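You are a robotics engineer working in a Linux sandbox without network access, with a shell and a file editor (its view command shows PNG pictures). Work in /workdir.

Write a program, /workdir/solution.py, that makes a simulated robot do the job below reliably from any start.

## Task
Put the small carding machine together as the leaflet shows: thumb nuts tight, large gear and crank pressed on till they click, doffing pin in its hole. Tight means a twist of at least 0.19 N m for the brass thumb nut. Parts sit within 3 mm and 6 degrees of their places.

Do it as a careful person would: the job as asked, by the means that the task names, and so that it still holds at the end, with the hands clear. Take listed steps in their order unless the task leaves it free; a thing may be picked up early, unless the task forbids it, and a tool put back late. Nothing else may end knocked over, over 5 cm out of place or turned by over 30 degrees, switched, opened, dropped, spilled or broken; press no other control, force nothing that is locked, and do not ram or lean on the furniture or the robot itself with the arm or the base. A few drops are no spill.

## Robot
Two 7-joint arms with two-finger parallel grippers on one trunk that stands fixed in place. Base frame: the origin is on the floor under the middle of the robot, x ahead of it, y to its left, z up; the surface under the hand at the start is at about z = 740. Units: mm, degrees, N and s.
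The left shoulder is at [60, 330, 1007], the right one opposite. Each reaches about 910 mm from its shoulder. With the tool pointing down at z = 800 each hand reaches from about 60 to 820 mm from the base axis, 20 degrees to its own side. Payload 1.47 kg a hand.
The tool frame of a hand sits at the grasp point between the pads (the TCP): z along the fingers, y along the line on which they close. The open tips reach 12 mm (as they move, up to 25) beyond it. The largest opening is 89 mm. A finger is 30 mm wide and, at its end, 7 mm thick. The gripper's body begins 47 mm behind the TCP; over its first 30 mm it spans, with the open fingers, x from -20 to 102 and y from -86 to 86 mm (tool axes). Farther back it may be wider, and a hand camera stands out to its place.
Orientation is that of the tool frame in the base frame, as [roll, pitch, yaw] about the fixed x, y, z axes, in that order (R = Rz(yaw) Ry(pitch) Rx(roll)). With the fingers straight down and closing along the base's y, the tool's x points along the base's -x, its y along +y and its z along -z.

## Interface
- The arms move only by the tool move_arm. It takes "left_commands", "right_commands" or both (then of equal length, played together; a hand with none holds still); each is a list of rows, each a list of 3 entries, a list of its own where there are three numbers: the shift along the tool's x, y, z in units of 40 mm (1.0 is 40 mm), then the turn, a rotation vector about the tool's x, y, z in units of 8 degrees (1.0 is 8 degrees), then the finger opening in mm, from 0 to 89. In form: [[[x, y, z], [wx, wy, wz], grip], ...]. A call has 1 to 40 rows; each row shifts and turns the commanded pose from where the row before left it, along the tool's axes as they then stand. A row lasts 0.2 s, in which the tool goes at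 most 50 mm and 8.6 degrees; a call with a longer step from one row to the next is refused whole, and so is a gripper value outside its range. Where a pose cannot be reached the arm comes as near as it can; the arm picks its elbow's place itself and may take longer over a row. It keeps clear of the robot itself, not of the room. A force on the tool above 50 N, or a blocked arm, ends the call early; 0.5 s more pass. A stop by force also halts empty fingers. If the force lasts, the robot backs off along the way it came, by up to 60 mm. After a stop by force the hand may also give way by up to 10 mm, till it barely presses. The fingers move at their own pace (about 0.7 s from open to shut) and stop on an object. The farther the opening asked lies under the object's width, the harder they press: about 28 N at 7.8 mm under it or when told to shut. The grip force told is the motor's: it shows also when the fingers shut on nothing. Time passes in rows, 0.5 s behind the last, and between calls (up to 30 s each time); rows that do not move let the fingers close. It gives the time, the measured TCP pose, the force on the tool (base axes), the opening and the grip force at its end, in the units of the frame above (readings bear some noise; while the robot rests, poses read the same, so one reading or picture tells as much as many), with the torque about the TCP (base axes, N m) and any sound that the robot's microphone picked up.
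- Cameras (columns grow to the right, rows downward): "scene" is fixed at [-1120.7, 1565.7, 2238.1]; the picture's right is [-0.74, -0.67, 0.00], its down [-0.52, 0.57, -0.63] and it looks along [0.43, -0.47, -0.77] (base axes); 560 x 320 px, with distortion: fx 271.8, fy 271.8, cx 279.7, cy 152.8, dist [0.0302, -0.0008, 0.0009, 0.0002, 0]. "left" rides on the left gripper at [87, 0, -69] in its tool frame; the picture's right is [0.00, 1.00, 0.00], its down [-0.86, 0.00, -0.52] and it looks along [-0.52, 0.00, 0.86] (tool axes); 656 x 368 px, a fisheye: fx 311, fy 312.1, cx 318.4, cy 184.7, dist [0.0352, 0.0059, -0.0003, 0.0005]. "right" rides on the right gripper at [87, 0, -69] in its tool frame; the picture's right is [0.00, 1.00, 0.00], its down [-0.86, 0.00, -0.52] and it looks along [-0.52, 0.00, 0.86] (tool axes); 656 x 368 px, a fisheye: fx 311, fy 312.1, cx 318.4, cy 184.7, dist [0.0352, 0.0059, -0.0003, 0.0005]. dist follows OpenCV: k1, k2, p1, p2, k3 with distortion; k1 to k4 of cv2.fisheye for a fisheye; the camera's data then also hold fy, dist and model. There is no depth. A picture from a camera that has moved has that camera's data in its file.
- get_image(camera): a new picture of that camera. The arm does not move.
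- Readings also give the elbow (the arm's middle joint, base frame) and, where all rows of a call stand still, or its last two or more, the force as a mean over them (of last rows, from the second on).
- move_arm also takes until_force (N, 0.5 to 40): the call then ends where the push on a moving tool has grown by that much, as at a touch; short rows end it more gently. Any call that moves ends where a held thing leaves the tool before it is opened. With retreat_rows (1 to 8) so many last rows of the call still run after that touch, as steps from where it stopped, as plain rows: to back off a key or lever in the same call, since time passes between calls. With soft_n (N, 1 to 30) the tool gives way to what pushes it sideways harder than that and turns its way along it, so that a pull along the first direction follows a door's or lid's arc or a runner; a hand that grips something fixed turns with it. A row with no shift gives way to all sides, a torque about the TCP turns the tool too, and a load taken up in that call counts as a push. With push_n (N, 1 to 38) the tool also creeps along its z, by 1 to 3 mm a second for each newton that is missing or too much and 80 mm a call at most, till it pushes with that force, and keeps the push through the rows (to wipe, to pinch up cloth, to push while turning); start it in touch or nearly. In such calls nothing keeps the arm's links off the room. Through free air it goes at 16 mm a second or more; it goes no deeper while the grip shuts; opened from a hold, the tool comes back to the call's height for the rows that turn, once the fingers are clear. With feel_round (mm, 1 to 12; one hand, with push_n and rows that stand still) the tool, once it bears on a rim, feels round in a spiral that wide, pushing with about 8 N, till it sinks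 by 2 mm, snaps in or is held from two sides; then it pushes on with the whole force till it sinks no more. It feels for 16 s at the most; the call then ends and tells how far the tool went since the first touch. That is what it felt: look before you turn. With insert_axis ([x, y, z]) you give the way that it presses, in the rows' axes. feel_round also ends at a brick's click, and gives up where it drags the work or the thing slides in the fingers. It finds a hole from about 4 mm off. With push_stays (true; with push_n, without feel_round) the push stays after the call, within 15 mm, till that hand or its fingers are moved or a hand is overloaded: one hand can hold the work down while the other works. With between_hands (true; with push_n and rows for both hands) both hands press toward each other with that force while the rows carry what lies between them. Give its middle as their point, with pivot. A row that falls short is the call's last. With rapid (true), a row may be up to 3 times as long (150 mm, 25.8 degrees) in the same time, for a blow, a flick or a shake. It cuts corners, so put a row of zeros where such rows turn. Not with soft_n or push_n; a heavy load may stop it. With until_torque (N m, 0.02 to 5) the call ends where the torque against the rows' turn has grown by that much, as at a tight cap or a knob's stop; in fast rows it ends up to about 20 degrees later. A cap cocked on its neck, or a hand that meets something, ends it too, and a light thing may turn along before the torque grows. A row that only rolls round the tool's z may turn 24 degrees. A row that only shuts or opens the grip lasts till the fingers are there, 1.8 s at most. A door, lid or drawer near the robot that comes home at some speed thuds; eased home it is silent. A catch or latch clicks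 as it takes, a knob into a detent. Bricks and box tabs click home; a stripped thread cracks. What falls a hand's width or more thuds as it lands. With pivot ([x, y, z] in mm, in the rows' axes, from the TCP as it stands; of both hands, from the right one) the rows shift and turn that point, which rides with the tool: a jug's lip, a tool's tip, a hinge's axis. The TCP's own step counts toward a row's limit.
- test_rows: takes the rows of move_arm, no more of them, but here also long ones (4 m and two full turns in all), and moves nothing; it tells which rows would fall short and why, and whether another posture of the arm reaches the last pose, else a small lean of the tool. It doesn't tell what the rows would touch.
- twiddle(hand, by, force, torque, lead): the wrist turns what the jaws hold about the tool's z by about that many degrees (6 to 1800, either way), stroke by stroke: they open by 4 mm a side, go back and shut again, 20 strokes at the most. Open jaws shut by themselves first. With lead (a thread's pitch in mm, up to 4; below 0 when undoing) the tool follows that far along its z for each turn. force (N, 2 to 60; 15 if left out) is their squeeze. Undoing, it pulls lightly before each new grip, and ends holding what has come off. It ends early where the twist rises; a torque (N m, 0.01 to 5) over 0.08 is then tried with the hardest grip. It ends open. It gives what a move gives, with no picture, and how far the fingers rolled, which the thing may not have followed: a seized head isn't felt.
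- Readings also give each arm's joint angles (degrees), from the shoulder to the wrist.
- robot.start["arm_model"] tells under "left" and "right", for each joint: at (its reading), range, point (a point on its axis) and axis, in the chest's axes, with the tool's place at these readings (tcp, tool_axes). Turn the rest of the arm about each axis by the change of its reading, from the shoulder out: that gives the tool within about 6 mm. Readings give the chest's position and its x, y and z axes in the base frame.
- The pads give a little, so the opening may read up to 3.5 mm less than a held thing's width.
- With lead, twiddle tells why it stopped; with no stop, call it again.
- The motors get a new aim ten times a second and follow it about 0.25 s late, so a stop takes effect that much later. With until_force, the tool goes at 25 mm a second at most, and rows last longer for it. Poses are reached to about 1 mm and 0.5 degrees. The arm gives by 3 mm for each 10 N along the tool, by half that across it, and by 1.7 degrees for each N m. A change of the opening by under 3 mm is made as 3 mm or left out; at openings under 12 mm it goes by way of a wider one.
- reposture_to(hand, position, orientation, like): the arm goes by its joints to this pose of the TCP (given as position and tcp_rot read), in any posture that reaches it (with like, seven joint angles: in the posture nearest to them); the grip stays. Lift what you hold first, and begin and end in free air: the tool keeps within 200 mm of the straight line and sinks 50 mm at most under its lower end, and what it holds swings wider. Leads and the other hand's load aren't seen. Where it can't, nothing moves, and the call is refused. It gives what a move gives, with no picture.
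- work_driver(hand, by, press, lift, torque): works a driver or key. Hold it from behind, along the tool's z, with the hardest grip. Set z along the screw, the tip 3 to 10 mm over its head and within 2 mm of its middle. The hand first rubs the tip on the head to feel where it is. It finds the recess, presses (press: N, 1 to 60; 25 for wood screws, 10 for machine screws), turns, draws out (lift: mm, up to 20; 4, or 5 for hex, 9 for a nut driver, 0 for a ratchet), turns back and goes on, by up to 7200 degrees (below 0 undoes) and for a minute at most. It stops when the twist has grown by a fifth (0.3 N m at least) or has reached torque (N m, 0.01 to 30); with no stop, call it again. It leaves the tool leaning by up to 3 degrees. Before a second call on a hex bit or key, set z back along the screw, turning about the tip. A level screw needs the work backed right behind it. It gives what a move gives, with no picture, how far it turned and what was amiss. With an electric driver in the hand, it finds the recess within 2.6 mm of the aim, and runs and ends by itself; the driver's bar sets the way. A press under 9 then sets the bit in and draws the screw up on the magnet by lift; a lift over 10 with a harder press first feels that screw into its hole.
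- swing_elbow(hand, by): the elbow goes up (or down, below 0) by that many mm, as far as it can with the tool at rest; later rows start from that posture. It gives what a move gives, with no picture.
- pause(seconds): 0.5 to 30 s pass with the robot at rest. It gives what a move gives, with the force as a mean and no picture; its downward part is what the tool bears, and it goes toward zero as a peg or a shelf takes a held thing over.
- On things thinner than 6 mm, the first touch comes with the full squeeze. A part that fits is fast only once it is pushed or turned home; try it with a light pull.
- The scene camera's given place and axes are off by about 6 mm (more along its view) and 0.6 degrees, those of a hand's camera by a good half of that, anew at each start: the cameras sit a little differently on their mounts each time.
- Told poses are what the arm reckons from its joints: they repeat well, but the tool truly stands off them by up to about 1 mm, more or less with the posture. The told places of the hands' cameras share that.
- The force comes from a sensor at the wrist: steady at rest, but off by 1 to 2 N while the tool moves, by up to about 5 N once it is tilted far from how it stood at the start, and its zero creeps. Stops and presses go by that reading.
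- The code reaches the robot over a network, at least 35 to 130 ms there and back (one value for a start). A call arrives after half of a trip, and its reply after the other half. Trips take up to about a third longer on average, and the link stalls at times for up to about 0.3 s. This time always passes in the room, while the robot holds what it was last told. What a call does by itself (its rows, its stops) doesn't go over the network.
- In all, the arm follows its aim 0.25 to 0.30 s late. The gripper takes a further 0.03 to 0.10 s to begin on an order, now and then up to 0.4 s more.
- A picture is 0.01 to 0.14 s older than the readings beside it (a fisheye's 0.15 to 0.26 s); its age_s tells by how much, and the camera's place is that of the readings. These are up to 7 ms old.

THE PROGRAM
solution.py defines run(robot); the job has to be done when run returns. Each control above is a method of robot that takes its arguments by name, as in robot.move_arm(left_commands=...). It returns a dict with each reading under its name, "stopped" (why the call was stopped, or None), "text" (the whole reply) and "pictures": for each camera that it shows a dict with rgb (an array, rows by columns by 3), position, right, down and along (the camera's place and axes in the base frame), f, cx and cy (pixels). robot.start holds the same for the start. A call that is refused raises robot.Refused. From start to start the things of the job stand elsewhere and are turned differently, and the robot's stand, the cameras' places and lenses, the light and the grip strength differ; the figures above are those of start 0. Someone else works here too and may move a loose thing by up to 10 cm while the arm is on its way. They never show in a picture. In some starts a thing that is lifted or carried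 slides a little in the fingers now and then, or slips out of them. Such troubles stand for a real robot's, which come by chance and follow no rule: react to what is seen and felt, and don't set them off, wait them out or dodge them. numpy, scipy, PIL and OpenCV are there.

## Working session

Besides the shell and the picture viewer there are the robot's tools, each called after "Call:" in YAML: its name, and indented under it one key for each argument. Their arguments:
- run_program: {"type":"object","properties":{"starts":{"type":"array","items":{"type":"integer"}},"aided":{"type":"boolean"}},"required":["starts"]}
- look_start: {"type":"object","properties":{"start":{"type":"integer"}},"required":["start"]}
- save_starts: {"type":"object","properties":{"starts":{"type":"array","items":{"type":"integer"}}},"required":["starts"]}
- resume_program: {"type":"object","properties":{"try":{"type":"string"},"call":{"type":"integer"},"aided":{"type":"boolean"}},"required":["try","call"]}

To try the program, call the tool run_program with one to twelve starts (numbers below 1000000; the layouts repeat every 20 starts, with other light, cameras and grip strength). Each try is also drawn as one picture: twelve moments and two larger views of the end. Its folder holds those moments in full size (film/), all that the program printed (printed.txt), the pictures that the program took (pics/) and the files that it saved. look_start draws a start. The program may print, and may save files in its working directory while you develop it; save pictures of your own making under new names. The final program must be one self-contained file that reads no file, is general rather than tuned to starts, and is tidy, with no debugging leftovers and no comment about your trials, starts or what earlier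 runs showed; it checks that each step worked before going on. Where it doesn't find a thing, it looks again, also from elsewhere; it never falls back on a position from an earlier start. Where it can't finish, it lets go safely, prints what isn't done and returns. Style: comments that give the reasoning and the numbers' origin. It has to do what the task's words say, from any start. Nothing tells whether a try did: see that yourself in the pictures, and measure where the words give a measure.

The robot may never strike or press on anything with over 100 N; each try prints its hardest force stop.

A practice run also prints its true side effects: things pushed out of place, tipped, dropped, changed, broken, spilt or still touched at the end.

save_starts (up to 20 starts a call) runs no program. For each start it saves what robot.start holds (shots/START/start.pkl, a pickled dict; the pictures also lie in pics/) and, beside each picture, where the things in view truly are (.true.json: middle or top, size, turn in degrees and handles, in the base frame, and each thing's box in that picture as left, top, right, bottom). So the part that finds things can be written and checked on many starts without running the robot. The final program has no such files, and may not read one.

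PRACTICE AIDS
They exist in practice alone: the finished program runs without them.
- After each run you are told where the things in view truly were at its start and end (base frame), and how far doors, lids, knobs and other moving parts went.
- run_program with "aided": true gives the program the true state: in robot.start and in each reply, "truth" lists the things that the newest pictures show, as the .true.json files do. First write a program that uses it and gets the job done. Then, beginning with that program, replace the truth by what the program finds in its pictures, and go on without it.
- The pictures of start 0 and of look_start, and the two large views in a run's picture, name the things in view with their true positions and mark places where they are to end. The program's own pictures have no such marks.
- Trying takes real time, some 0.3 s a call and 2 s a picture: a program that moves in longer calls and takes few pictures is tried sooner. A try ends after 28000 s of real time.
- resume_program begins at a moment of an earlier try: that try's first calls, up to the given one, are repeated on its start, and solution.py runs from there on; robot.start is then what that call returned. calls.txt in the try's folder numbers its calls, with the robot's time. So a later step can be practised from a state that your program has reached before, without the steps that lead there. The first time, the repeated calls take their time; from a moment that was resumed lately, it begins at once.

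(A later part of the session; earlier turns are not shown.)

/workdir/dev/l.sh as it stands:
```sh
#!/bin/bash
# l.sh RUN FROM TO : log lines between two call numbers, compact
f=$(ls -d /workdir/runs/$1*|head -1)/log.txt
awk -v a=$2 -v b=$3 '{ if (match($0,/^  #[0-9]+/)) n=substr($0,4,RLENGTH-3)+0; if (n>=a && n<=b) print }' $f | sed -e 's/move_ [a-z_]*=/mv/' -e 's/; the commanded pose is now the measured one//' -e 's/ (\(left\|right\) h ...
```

View /workdir/tmp/a.png

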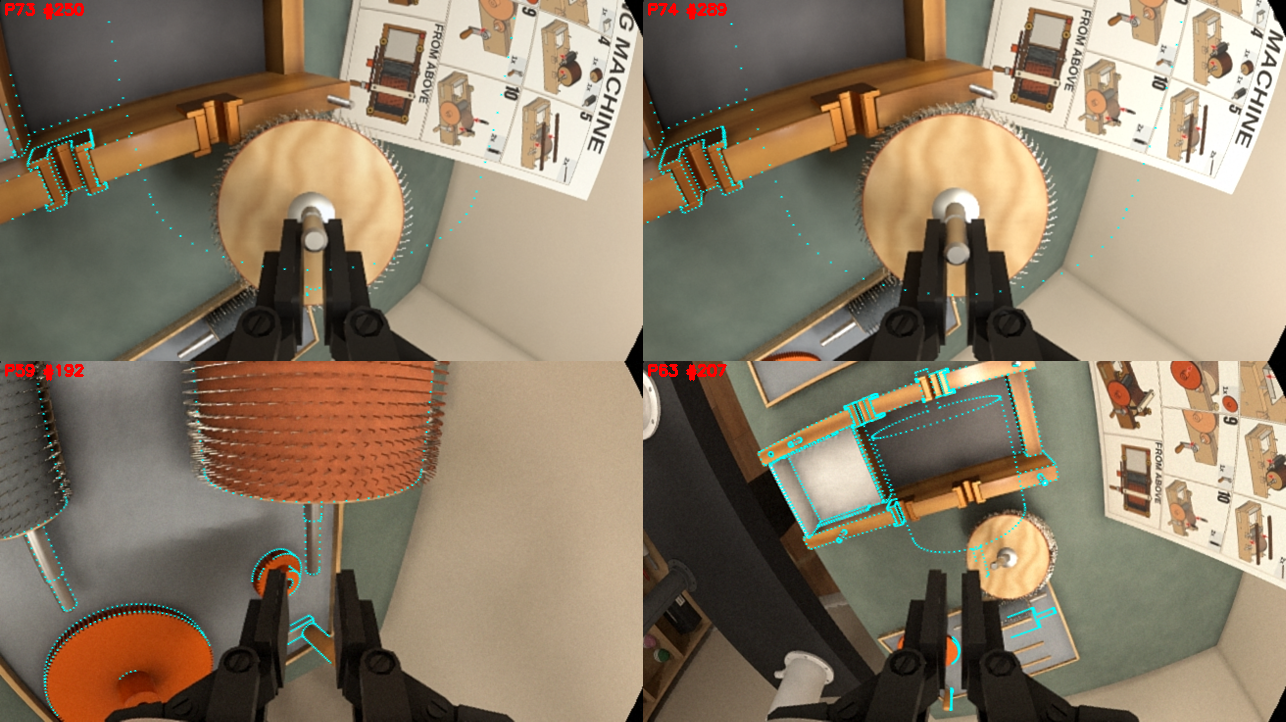

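```bash
cd /workdir; dev/l.sh 020_start74 245 256 1; dev/l.sh 020_start63 52 98 | cut -c1-190; grep -h '^hold\|^confirm' runs/020_start{60,74}/log.txt
```

```text
  #245 t481 r mv7 until_f=5 [491.1,-411.7,813.4] [140,0.2,9.1] F [-0.4,-1,0.5] M [0.09,-0.04,0.01] w 19.6 0 q [-4,12,9,136,-62,49,44] ely -330
  #246 t482 r mv2 [491,-411.7,813.3] [139.9,-0.1,9] F [-0.4,-1,0.6] M [0.16,-0.13,0.05] w 8 27.8 q [-4,12,9,136,-62,49,45] ely -330
  #247 t484 r mv6 [490,-411.4,847.8] [139.9,0.2,9.1] F [-0.3,-1.1,-3.6] M [0.16,0.36,0] w 8 27.8 q [-4,6,10,136,-57,51,39] ely -328
fetched drum right final True tilt 40.1 goal <[541.5,52.6,818] hx0.3 z[0.005,-1,0]>
  #248 t488 r mv17 [532.7,-39.2,917.9] [139.6,0.3,89.7] F [-0.5,-1.9,-1.6] M [-0.07,0.14,-0.19] w 8 28.4 q [12,7,24,128,-68,26,3] ely -293
  #249 t490 r mv2 [530.4,-39.6,916.3] [139.8,-0.3,90.7] F [-0.3,-1.3,-2] M [-0.03,0.15,-0.17] w 8 28.3 q [11,6,23,129,-69,25,3] ely -294
  #250 image right P73
hold drum [1.47,0.06,-2.05] [0.01,3.26,0.16] agree [0.09,0.21] frame 0.49
  #251 t491 r mv5 [532.7,-40.8,895.5] [140.2,2.7,87.8] F [0.7,-3,-2.5] M [-0.05,0.22,-0.23] w 8 27.5 q [13,10,24,127,-71,31,6] ely -287
     rel [1.3,-1.8,65.7,-0.1,0.3,-0.5]
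  #252 t495 r mv35 until_f=4 [531.8,-38.2,873.3] [140.1,2.7,88.2] F [-0.2,-0.7,-2.7] M [-0.02,0.15,-0.13] w 8 27.7 q [14,13,23,127,-77,30,12] ely -282 STOP 14: touch
     rel [-0.2,0.9,43.5,-0.1,0.2,-0.1]
  #253 t496 r mv4 [533.9,-40.2,875.5] [140.1,2.9,88.4] F [0.4,-2,-5.1] M [-0.09,0.2,-0.23] w 8 27.4 q [14,13,23,126,-76,30,10] ely -283
     rel [1.6,-1.1,45.4,-0.3,0.2,0.1]
  #254 t498 r mv25 until_f=4 [533.7,-40,874.3] [139.9,2.7,88.6] F [-0.3,-0.9,-3] M [-0.01,0.13,-0.12] w 8 27.9 q [14,13,22,127,-77,30,11] ely -283 STOP 4: touch
     rel [1.1,-0.8,44.5,-0.1,-0,0.3]
  #255 t499 r mv4 [532.8,-39.2,875.5] [140.1,2.7,87.8] F [0.6,-3,-5.2] M [-0.09,0.21,-0.23] w 8 28.3 q [14,13,23,126,-76,30,11] ely -283
     rel [1.5,-0.2,45.7,-0.1,0.2,-0.5]
  #256 t500 r mv3 [532.2,-37.3,877.4] [140,2.7,88.4] F [0.4,-2.9,-4.8] M [-0.07,0.22,-0.27] w 8 27.7 q [14,13,23,127,-76,30,11] ely -283
     rel [-0.1,1.8,47.6,-0.1,0.1,0.1]
  #52 t114 r mv7 [433.4,-0.7,949.8] [-179.9,-0.1,126.5] F [0.5,-0.3,-0.1] w 88.7 0 q [57,7,-16,112,2,62,-87]
  #54 t120 r mv23 [433.4,-1.1,949.7] [-179.8,-0.1,-43.5] F [0.4,-0.2,0.2] w 88.7 0 q [68,7,-28,113,4,61,82]
frame right True <[433.9,-0.7,740] hx-162.3 z[0,-0,1]> by [-0.1,-0.2,-0,0,0,0] w 0.75
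  #56 t125 r mv21 [483.7,14.2,873.9] [179.9,0.3,107.6] F [0.4,-0.2,0] w 37.1 0.1 q [48,20,-10,107,4,53,-71]
  #58 t127 r mv6 [481.9,15.3,815.7] [-179.8,0,107.5] F [0.7,-0.3,0.1] w 37.1 0 q [47,26,-9,110,6,46,-72]
  #59 t129 r mv7 until_f=5 [483.6,15.2,794.3] [-179.8,0,107.5] F [0,0,-0.1] w 37.1 0 q [47,28,-8,110,6,43,-72]
  #60 t130 r mv2 [483.9,15.3,794.5] [-179.8,0,107.9] F [1.3,0.6,0] w 16.7 28.2 q [47,28,-8,110,6,43,-73]
  #61 t133 r mv9 [473.2,9.4,811.3] [174.2,0,107.4] F [3.9,-0.9,-11.1] w 17.3 28.3 q [50,22,-10,118,2,35,-69]
  #62 t134 r mv4 [476,14,825.1] [172,-0.1,107.8] F [-1.3,-1,-16.7] w 16.7 28.2 q [50,20,-10,119,1,34,-68]
!! Trying again,as the right arm did not get through: out of reach.
  #63 t138 r mv13 until_f=11 [485,17.1,795.8] [179.6,-0.1,107.7] F [1.3,-3,-8.9] w 16.7 27.8 q [48,28,-10,110,6,42,-73]
  #64 t140 r mv2 [485.4,17.4,796.6] [179.6,-0.1,107.7] F [0.4,0,0.1] w 22.8 0.1 q [48,28,-9,110,6,42,-73]
  #65 t141 r mv5 [485,17.3,838.7] [179.7,-0.1,107.7] F [0.2,0.2,-0.5] w 22.8 0 q [48,24,-10,108,5,48,-72]
  #66 t142 r mv2 [485,18.1,841.7] [179.7,-0.1,107.7] F [0.5,0,0.1] w 22.8 0.1 q [48,23,-10,108,5,48,-72]
  #67 t148 r mv4 [433.9,0.4,949.5] [180,-0.1,126.6] F [0.6,-0.1,-0.3] w 22.8 0.1 q [48,6,-6,112,1,61,-86]
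  #69 t154 r mv23 [434.2,0.9,949.5] [-179.8,0,-43.5] F [0.5,-0.2,0] w 22.8 0 q [52,6,-11,112,1,61,84]
frame right True <[434.8,1.3,740] hx-162.4 z[0,-0,1]> by [0.2,0.6,-0,0,0,-0.2] w 0.7
  #71 t159 r mv21 [484.1,16.4,873.4] [179.9,0.3,107.6] F [1,-0.3,-0.2] w 36.7 0 q [40,20,0,106,0,53,-68]
  #73 t161 r mv6 [483.3,16.4,815.6] [-179.6,0,107.5] F [0.1,0.2,-0.1] w 36.7 0.2 q [41,26,-2,109,1,46,-69]
  #74 t163 r mv7 until_f=5 [484,17.4,794.6] [179.7,-0.1,107.5] F [0.7,-0.4,0] w 36.7 0.1 q [41,28,-2,110,1,42,-69]
  #75 t165 r mv2 [484.6,17.3,794.6] [179.6,-0.1,107.6] F [2.9,0.5,0.3] w 16.7 28.6 q [41,28,-2,110,1,42,-69]
  #76 t167 r mv8 [473.3,11.2,810.5] [174.4,0.1,107.4] F [2.2,1.1,-11.9] w 17.3 28 q [43,22,-3,118,-2,35,-66]
  #77 t169 r mv4 [477.6,15.5,826.7] [171.5,-0.1,108.1] F [0.4,0.6,-15] w 16.7 28.4 q [44,20,-4,119,-4,34,-65]
!! Trying again,as the right arm did not get through: out of reach.
  #78 t172 r mv14 until_f=11 [486,18.5,795.9] [180,0,108.1] F [-1.2,-1.9,-5.9] w 16.7 27.6 q [40,28,-1,109,1,43,-69]
  #79 t174 r mv2 [486.2,18.5,796.2] [-179.9,0,108.1] F [0.7,0.2,0] w 22.8 0 q [40,28,-1,109,1,43,-69]
  #80 t176 r mv5 [485.6,19.4,838.1] [-179.9,0,108.1] F [0.7,-0.2,0.1] w 22.8 0 q [40,24,-1,108,0,49,-69]
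  #81 t177 r mv2 [486.3,18,841] [-179.9,0,108.1] F [0.4,0,-0.4] w 22.8 0.2 q [40,24,-1,107,0,49,-69]
  #82 t183 r mv4 [437.7,1.9,950] [-179.9,0,126.2] F [0.7,-0.1,-0.4] w 22.8 0.1 q [38,7,3,111,0,62,-85]
  #84 t189 r mv23 [437.5,1.8,949.5] [179.9,-0.1,-43.8] F [0.6,-0.2,0] w 22.8 0.1 q [45,7,-4,111,0,62,85]
frame right True <[435.7,1.6,740] hx-162 z[0,-0,1]> by [-1.3,-0.2,-0,0,0,-0.1] w 0.62
  #86 t194 r mv21 [485.2,18.1,873.6] [-180,0,108.3] F [0.4,-0.3,0.3] w 36.7 0 q [32,21,8,106,-4,53,-66]
  #88 t196 r mv6 [483.8,17.7,816.4] [180,0,107.8] F [0.6,-0.2,0.1] w 36.7 0.1 q [32,26,8,109,-5,46,-65]
  #89 t198 r mv7 until_f=5 [484.9,16.5,794.1] [-180,0,108.3] F [0.4,0.1,0.2] w 36.7 0.1 q [33,28,6,110,-4,43,-66]
  #90 t200 r mv2 [485.8,17.8,794.3] [179.9,0,108.1] F [2.3,0.1,1.1] w 16.7 27.9 q [34,28,6,109,-4,43,-66]
  #91 t202 r mv8 [475.3,13.1,812.3] [174.1,0,108.1] F [-2.2,-1.1,-12.9] w 16.7 27.7 q [35,22,5,118,-7,35,-63]
  #92 t203 r mv3 [479.4,15.9,820.8] [172.3,-0.1,108.2] F [-0.6,-0.5,-14.6] w 16.7 28.3 q [35,21,5,118,-8,34,-62]
  #93 t212 r mv40 until_f=15 [459,-45.8,822.9] [173.1,0.3,31.2] F [-3,-3.2,-12.4] w 23.1 27.7 q [44,16,-7,122,-7,43,12]
  #94 t222 r mv40 until_f=15 [459.8,-32.2,824.7] [173.1,0.3,-43] F [-3.5,0.5,-13] w 23.1 28 q [53,22,-17,113,7,53,75]
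  #95 t222 r mv20 until_f=15 [462.7,-32.7,825.9] [173.5,0,-45.8] F [0.8,-0.3,0.1] w 0 22.7 q [53,22,-18,113,7,53,78] STOP 1: the held thing left the tool
!! Trying again,as the frame caught on something.
  #96 t224 r mv2 [462.5,-32.7,825.9] [173.4,0,-45.8] F [0.4,-0.2,0.2] w 6.1 0.1 q [53,22,-18,113,7,53,78]
  #97 t226 r mv11 until_f=10 [466.2,-29.2,870.8] [173.4,0,-45.8] F [0.8,-0.3,0.2] w 6.1 0 q [53,18,-18,110,6,60,79]
  #98 t231 r mv14 [299.7,-380.2,1249] [-180,-0.2,-0.2] F [0.6,-0.1,-0.2] w 6.1 0.1 q [51,-42,-26,96,-20,121,20]
hold block [-0.27,-0.02,-0.03] [0.02,0.08,-0.01] agree [0.43,0.47] frame 0.5
confirm block [0.1,-0.1,-0.4,0.3,0.0,0.1] w 0.53
confirm block [0.3,0.2,-1.0,1.0,0.1,-0.1] w 0.55
hold block [-0.04,0.19,-0.2] [-0.07,0.16,0.08] agree [0.38,0.48] frame 0.57
confirm block [0.3,0.1,0.2,0.1,-0.3,-0.4] w 0.47
confirm block [1.2,0.2,-0.2,0.1,-2.7,-1.1] w 0.49
hold block [-0.29,0.19,0.02] [-0.03,0.03,0.06] agree [0.38,0.45] frame 0.62
confirm block [0.5,-0.2,0.5,0.4,-0.2,0.5] w 0.5
confirm block [0.9,0.1,-0.7,0.7,0.6,0.1] w 0.54
hold block [-2.62,0.08,1.95] [-0.09,-0.7,0.03] agree [0.35,0.5] frame 0.65
confirm block [-0.0,0.5,-0.3,0.3,0.1,-0.1] w 0.49
confirm block [0.3,0.6,-0.8,0.1,-0.2,-0.3] w 0.5
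hold pan [-1.07,0.46,0.2] [-0.2,0.67,0.08] agree [0.27,0.61] frame 0.57
confirm pan [-0.1,-0.5,-0.1,0.1,-0.3,-0.0] w 0.54
confirm pan [-0.2,-0.9,-0.5,-0.4,-0.7,0.0] w 0.57
hold block [-1.91,0.47,0.86] [-0.07,-1.23,-0.38] agree [0.3,0.57] frame 0.64
confirm block [-0.3,-0.5,-0.5,-0.1,0.3,-0.1] w 0.58
confirm block [-0.6,-0.6,-0.8,0.2,0.9,-0.1] w 0.6
hold block [0.95,0.47,2.25] [0.06,-2.64,0.18] agree [0.25,0.6] frame 0.58
confirm block [0.1,-0.5,0.1,-0.1,-0.2,0.7] w 0.5
confirm block [-0.0,-0.7,0.9,-0.3,2.5,1.3] w 0.53
hold block [-1.01,0.74,0.74] [-0.13,-2.24,0.11] agree [0.28,0.62] frame 0.66
confirm block [-0.4,-0.0,-0.8,0.1,0.3,0.3] w 0.59
confirm block [-0.6,0.1,-1.5,0.1,1.0,0.3] w 0.6
hold block [-1.62,0.68,0.9] [-0.11,-1.3,-0.08] agree [0.27,0.55] frame 0.71
confirm block [-0.0,-0.1,-0.1,0.0,-0.0,0.2] w 0.57
confirm block [-0.0,-0.0,-0.4,0.1,-0.5,0.2] w 0.57
hold pan [0.02,0.87,4.21] [0.75,-0.28,0.05] agree [0.19,0.68] frame 0.44
confirm pan [0.4,-0.0,-0.5,0.1,0.1,-0.0] w 0.61
confirm pan [0.4,0.1,-0.7,0.3,-0.0,-0.1] w 0.61
hold drum [1.47,0.06,-2.05] [0.01,3.26,0.16] agree [0.09,0.21] frame 0.49
```

```bash
cd /workdir; wc -l src/*.py dev/*
```

```text
   114 src/10_geometry.py
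   169 src/20_shapes.py
    38 src/25_parts.py
    78 src/27_kinds.py
   244 src/30_pictures.py
   118 src/35_search.py
    38 src/40_room.py
    81 src/45_grasps.py
   138 src/50_arm.py
   288 src/60_bench.py
   148 src/65_looking.py
   296 src/70_job.py
    57 dev/armx.py
    40 dev/ba.py
    43 dev/base.py
    14 dev/build.py
    27 dev/cam.py
    93 dev/debug.py
    26 dev/e1.py
    20 dev/e2.py
    22 dev/e3.py
    15 dev/e4.py
    14 dev/e5.py
    26 dev/e6.py
    20 dev/e7.py
    31 dev/e8.py
     4 dev/l.sh
   101 dev/lib.py
     4 dev/par.sh
    22 dev/s1.py
    22 dev/s2.py
    13 dev/v.py
    62 dev/x.py
  2426 total
```

```bash
cd /workdir; cat src/70_job.py
```

```text
# ----------------------------------------------------------------------------
# The job.
# ----------------------------------------------------------------------------

ATTEMPTS = 8  # for each step, counting the moves that only lay a part anew
FRAME_TILT = 7
SEATED = 2.0  # mm short of its seat at which a part counts as home; the task allows 3
TIGHT = 0.25  # N m: a third over what the task asks, and within what the fingers' friction gives
# Offsets along the frame's x and y and about z at which a part that meets an edge is tried again.
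HOPS = [(0, 0, 0)] + [(r * np.cos(a), r * np.sin(a), 0) for r, n in ((1.1, 6), (2.1, 10))
                      for a in np.arange(n) * 2 * np.pi / n]


class Assembler(Inspector):
    def close_on(self, arm, thing, grasp):
        """From the standoff, go gently to a grasp and close the fingers on the thing."""
        T = thing.T @ grasp.T
        self.failed.append((arm, T))
        arm.go(T @ shift(0, 0, -22), step=12)
        if arm.creep(T, 5, 4) and gap(arm.T, T)[0] > 2:
            raise Trouble(f"the fingers met something on their way to the {thing.kind.name}")
        # The pads centre the thing between them; along them, it stays where it lay.
        x, _, z = (inverse(arm.T) @ T)[:3, 3]
        arm.jaws(0)
        if not -3.5 < arm.width - grasp.width < 3 or arm.width < 1:
            raise Trouble(f"the fingers did not close on the {thing.kind.name}")
        self.failed.pop()
        arm.held, arm.grasp, arm.hold, arm.origin = thing, grasp, shift(x, 0, z) @ inverse(grasp.T), thing.T

    def let_go(self, arm):
        arm.held = None
        arm.jaws(release_width(arm.grasp))
        arm.go(arm.T @ shift(0, 0, -STANDOFF), step=12)

    def turn_frame(self):
        """Bring the frame to where it is built on. It weighs more than a hand may carry, so it is raised
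        by its middle bar and wheeled like a barrow, with the drum's end on the table."""
        goal = self.frame_place()
        if np.less(gap(goal, self.frame.T), (15, 6)).all():
            return True
        barrow = shift(160) @ turn(Y, FRAME_TILT) @ shift(-160)
        options = []
        for path, cost in self.frame_paths(goal):
            for arm, grasp in itertools.product(self.arms, FRAME_GRASPS):
                tools = np.array([F @ barrow @ grasp.T for F in path])
                # A jump in the last joint's angle would be a pass through its stop.
                if cost < 100 and np.abs(np.diff(arm.posture(tools).joints[:, 6])).max(initial=0) < 90:
                    options.append((cost + len(path) / 30 + self.strain(arm, tools).max(), (arm, grasp, path, tools)))
        best, _ = cheapest(options, lambda option: 0)
        if best is None:
            raise Trouble("no way was found to turn the frame")
        arm, grasp, path, tools = best
        if self.frame_known_to is not arm:
            self.sight_frame(arm)
            if gap(path[0], self.frame.T)[0] > 5:
                return False
        arm.grip = grasp.width + 20
        self.visit(arm, self.frame.T @ grasp.T @ shift(0, 0, -80))
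        self.check_frame(arm.look())
        self.frame_known_to = None
        self.close_on(arm, self.frame, grasp)
        arm.go(tools[0], step=4, spin=1)
        if arm.play(arm.rows(tools[1:], 12, 5), until_force=15):
            raise Trouble("the frame caught on something")
        self.lower_frame(arm)
        self.sight_frame(self.arms[0])
        return np.less(gap(goal, self.frame.T), (20, 8)).all()

    def lower_frame(self, arm):
        flat = standing(*self.frame.T[:2, 3], TABLE, heading(self.frame.T[:3, 0]))
        arm.creep(moved(flat, -3 * Z) @ inverse(arm.hold), 11, 3)
        self.let_go(arm)
        self.move_frame(flat)

    def check_frame(self, picture):
        if agreement(FRAME, self.frame.T, [picture], self.others(self.frame)) < 0.25:
            self.frame_known_to = None
            raise Trouble("the frame is not where it was")

    def choose(self, seat):
        """The loose part that is easiest to bring to this seat, and the arm for it."""
        if not self.loose(seat.name):
            self.survey_again()
        if not self.loose(seat.name):
            raise Trouble(f"no {seat.name} was found")
        plans = {thing: self.plan_direct(thing, seat) for thing in self.loose(seat.name)}
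        thing = min(plans, key=lambda thing: plans[thing][1] - 5 * thing.worth)
        move, cost = plans[thing]
        return thing, move.arm if cost < REGRASP_COST + 3 else self.arms[int(thing.middle[1] < 0)]

    def fetch(self, seat):
        """Pick up a part for this seat; gives the move that it is held for."""
        thing, arm = self.choose(seat)
        for _ in range(3):
            self.sight_frame(arm)
            pictures = self.examine(arm, thing)
            if not pictures:
                self.things.remove(thing)
                raise Trouble(f"the {seat.name} is gone")
            move, _ = self.plan_next(thing, seat)
            if move is None:
                raise Trouble(f"no way was found to grip the {seat.name}")
            if move.arm is arm:
                break
            arm = move.arm
        else:
            self.sight_frame(arm)
            pictures = []
        before = thing.T
        arm.grip = move.opening
        self.visit(arm, thing.T @ move.grasp.T @ shift(0, 0, -STANDOFF))
        picture = arm.look()
        if (not self.refit(thing, pictures + [picture]) or thing.kind.deviation(thing.T, before)[0] > 4
                or worth(thing.kind, thing.T, [picture], self.others(thing)) < 0.5 * thing.kind.sure):
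            raise Trouble(f"the {seat.name} is not where it was")
        self.close_on(arm, thing, move.grasp)
        arm.go(moved(arm.T, 35 * Z), step=8)
        return move

    def check_hold(self, arm):
        """Look how the part sits in the fingers; gives the picture. It can slide along the pads and turn
        about the closing line, but such a fit has to be clearly better than one near the expected pose."""
        thing, picture = arm.held, arm.look()
        pivot = arm.T @ shift(0, 0, finger_tip(arm.width) - 5)
        fits = [fit(thing.shape, thing.T, [picture], np.array(slack), pivot, searches=searches)
                for slack, searches in (((0.6, 0.2, 0.4, 0.2, 0.5, 0.2), 0), ((3, 0.3, 3, 0.5, 5, 0.5), 1))]
        near, far = (agreement(thing.shape, T, [picture]) for T in fits)
        if max(near, far) < 0.2:
            raise Trouble(f"the {thing.kind.name} has shifted in the fingers")
        thing.T = fits[int(far > near + 0.06)]
        arm.hold = inverse(arm.T) @ thing.T
        picture.blinds.append(Thing(thing.shape, thing.T))
        return picture

    def lay_down(self, arm, goal):
        self.visit(arm, moved(goal, 35 * Z) @ inverse(arm.hold))
        arm.creep(moved(goal, -3 * Z) @ inverse(arm.hold), 3)
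        self.let_go(arm)

    def brace(self, seat):
        """Set the left fingers against the far wall, in line with the push."""
        left = self.arms[0]
        left.grip = 50
        options = [self.frame.T @ down(seat.T[0, 3], 99, 88.5, yaw) for yaw in (90, -90)]
        T, _ = cheapest([(self.strain(left, T), T) for T in options],
                        lambda T: tightness(self.hand_room(left, T, left.grip, self.things)))
        if T is None:
            raise Trouble("there is no room to hold the frame")
        self.visit(left, T)
        if not left.creep(moved(T, -20 * self.frame.T[:3, 1]), 3, 1.5):
            raise Trouble("the frame is not where it was")

    def insert(self, seat, move):
        """Bring the held part to its seat, as far as it is to be brought in the fingers."""
        arm = move.arm
        local, lead = inverse(self.frame.T) @ move.goal, seat.lead - seat.stop
        way = self.frame.T[:3, :3] @ seat.way

        def tool(out, x=0, y=0, yaw=0):
            return moved(self.frame.T @ shift(x, y) @ local @ turn(Z, yaw), way * out) @ inverse(arm.hold)

        def short():
            return (arm.T - tool(0))[:3, 3] @ way

        self.visit(arm, tool(lead + HOVER))
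        for _ in range(2):
            self.check_frame(self.check_hold(arm))
            if self.strain(arm, tool(0)) == NEVER or self.hand_room(
                    arm, tool(0), release_width(arm.grasp), self.others(arm.held)) < -1:
                raise Trouble(f"the {seat.name} has shifted in the fingers")
            arm.go(tool(lead + 6), step=6)
            arm.creep(tool(-1.5), 4, 2)
            if seat.push and (short() > SEATED or seat.name in CLICKING):
                arm.play(arm.still(3), push_n=seat.push, feel_round=3, insert_axis=(-way @ arm.T[:3, :3]).tolist())
            for hop in HOPS[1:] if not seat.push else ():
                if short() > SEATED:
                    arm.go(tool(short() + 3, *hop), step=1.5)
                    arm.creep(tool(-1.5, *hop), 4, 2)
            if short() <= SEATED:
                return
            arm.go(moved(arm.T, way * (lead + HOVER - short())), step=6)
        raise Trouble(f"the {seat.name} did not go in")

    def tighten(self, arm):
        """The thread's pitch is 1 mm, and a nut takes some six turns."""
        arm.held = None
        for _ in range(6):
            stopped = arm.read(arm.robot.twiddle(hand=arm.side, by=1800, lead=1.0, torque=TIGHT))
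            arm.grip = arm.width
            if stopped:
                break
        arm.go(arm.T @ shift(0, 0, -STANDOFF), step=12)
        if "torque asked" not in (stopped or ""):
            raise Trouble(f"the nut did not get tight: {stopped}")

    def press_home(self, arm, thing):
        """The pads' friction may not carry the whole push, so press on the hub's end with the shut fingers."""
        axis, face = thing.T[:3, 2], apply(thing.T, (0, 0, 27.7 if thing.kind.name == "large gear" else 15.8))
        arm.jaws(0)
        edge = apply(arm.T, (15 * np.sign(-axis @ arm.T[:3, 0]), 0, finger_tip(0)))
        T = moved(arm.T, face - edge)
        arm.go(moved(T, 10 * axis), step=6)
        arm.creep(moved(T, -8 * axis), 4, 2)
        arm.play(arm.still(8), push_n=38)
        snapped = "snap" in arm.reply["text"]
        arm.go(moved(arm.T, 45 * axis), step=12)
        return snapped

    def confirm(self, arm, thing, seat, expected):
        """Look whether the part sits in its seat; if not, it is a loose thing again."""
        kind = thing.kind
        thing.T = expected
        pictures = self.views(arm, thing.middle, CLOSE_HEIGHT + 0.5 * kind.shape.radius + 20, (-35, 35))
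        others = self.others(thing)
        near = fit(kind.shape, expected, pictures, np.array([0.7, 0.7, 0.5, 0.5, 0.5, 0.5]), others=others, searches=0)
        far = settle(kind, expected, pictures, others)
        worths = [worth(kind, T, pictures, others) for T in (near, far)]
        if worths[1] > worths[0] + 0.08 and np.greater(kind.deviation(far, expected), (3, 6)).any() or max(worths) < 0.15:
            thing.T = far
            raise Trouble(f"the {seat.name} does not sit right")
        thing.seat = inverse(self.frame.T) @ expected

    def build(self, seat):
        """One try at a step; tells whether it is done."""
        move = self.fetch(seat)
        arm, thing = move.arm, move.arm.held
        if not move.final:
            self.lay_down(arm, move.goal)
            return False
        local = pose(-seat.way * seat.stop) @ inverse(self.frame.T) @ move.goal
        if seat.way[1]:
            self.brace(seat)
        self.insert(seat, move)
        snapped = "snap" in arm.reply["text"]
        if seat.name == "nut":
            self.tighten(arm)
        else:
            self.let_go(arm)
        if seat.way[1]:
            thing.T = self.frame.T @ local
            if seat.name in CLICKING and not snapped and not self.press_home(arm, thing):
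                raise Trouble(f"the {seat.name} did not click")
            self.unbrace()
            thing.seat, self.frame_known_to = local, None
            self.sight_frame(arm)
            thing.seat = None
        self.confirm(arm, thing, seat, self.frame.T @ local)
        return True

    def unbrace(self):
        left = self.arms[0]
        left.go(moved(left.T, 14 * self.frame.T[:3, 1]), step=5)
        self.park(left)

    def recover(self):
        """Put back what the hands still hold, and draw them clear."""
        for arm in self.arms:
            if arm.held and arm.width < max(arm.grasp.width - 3.5, 1):
                arm.held = None
            if arm.held is self.frame:
                self.lower_frame(arm)
            elif arm.held:
                arm.creep(moved(arm.T, 10 * Z), 8)
                self.lay_down(arm, arm.origin)
            elif self.travel_room(arm, arm.T) < TRAVEL_ROOM:
                arm.jaws(max(arm.grip, arm.width + 6))
                arm.creep(arm.T @ shift(0, 0, -STANDOFF), 10, 5)
        self.frame_known_to = None

    def attempt(self, step):
        """Try a step till it is done."""
        trouble = Trouble("it was tried too often")
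        for _ in range(ATTEMPTS):
            try:
                if step():
                    return
            except (Trouble, self.arms[0].robot.Refused) as error:
                trouble = error
                print(f"Trying again, as {error}.")
                self.recover()
        raise trouble


def run(robot):
    job = Assembler([Arm(robot, "left"), Arm(robot, "right")])
    steps = [("frame", job.turn_frame)] + [(seat.name, functools.partial(job.build, seat)) for seat in SEATS]
    try:
        job.survey()
        while steps:
            job.attempt(steps[0][1])
            steps.pop(0)
        print("The carding machine is put together.")
    except (Trouble, robot.Refused) as error:
        print(f"Stopped, as {error}. Not done: {', '.join(name for name, _ in steps)}.")
    for arm in job.arms:
        job.park(arm)
```

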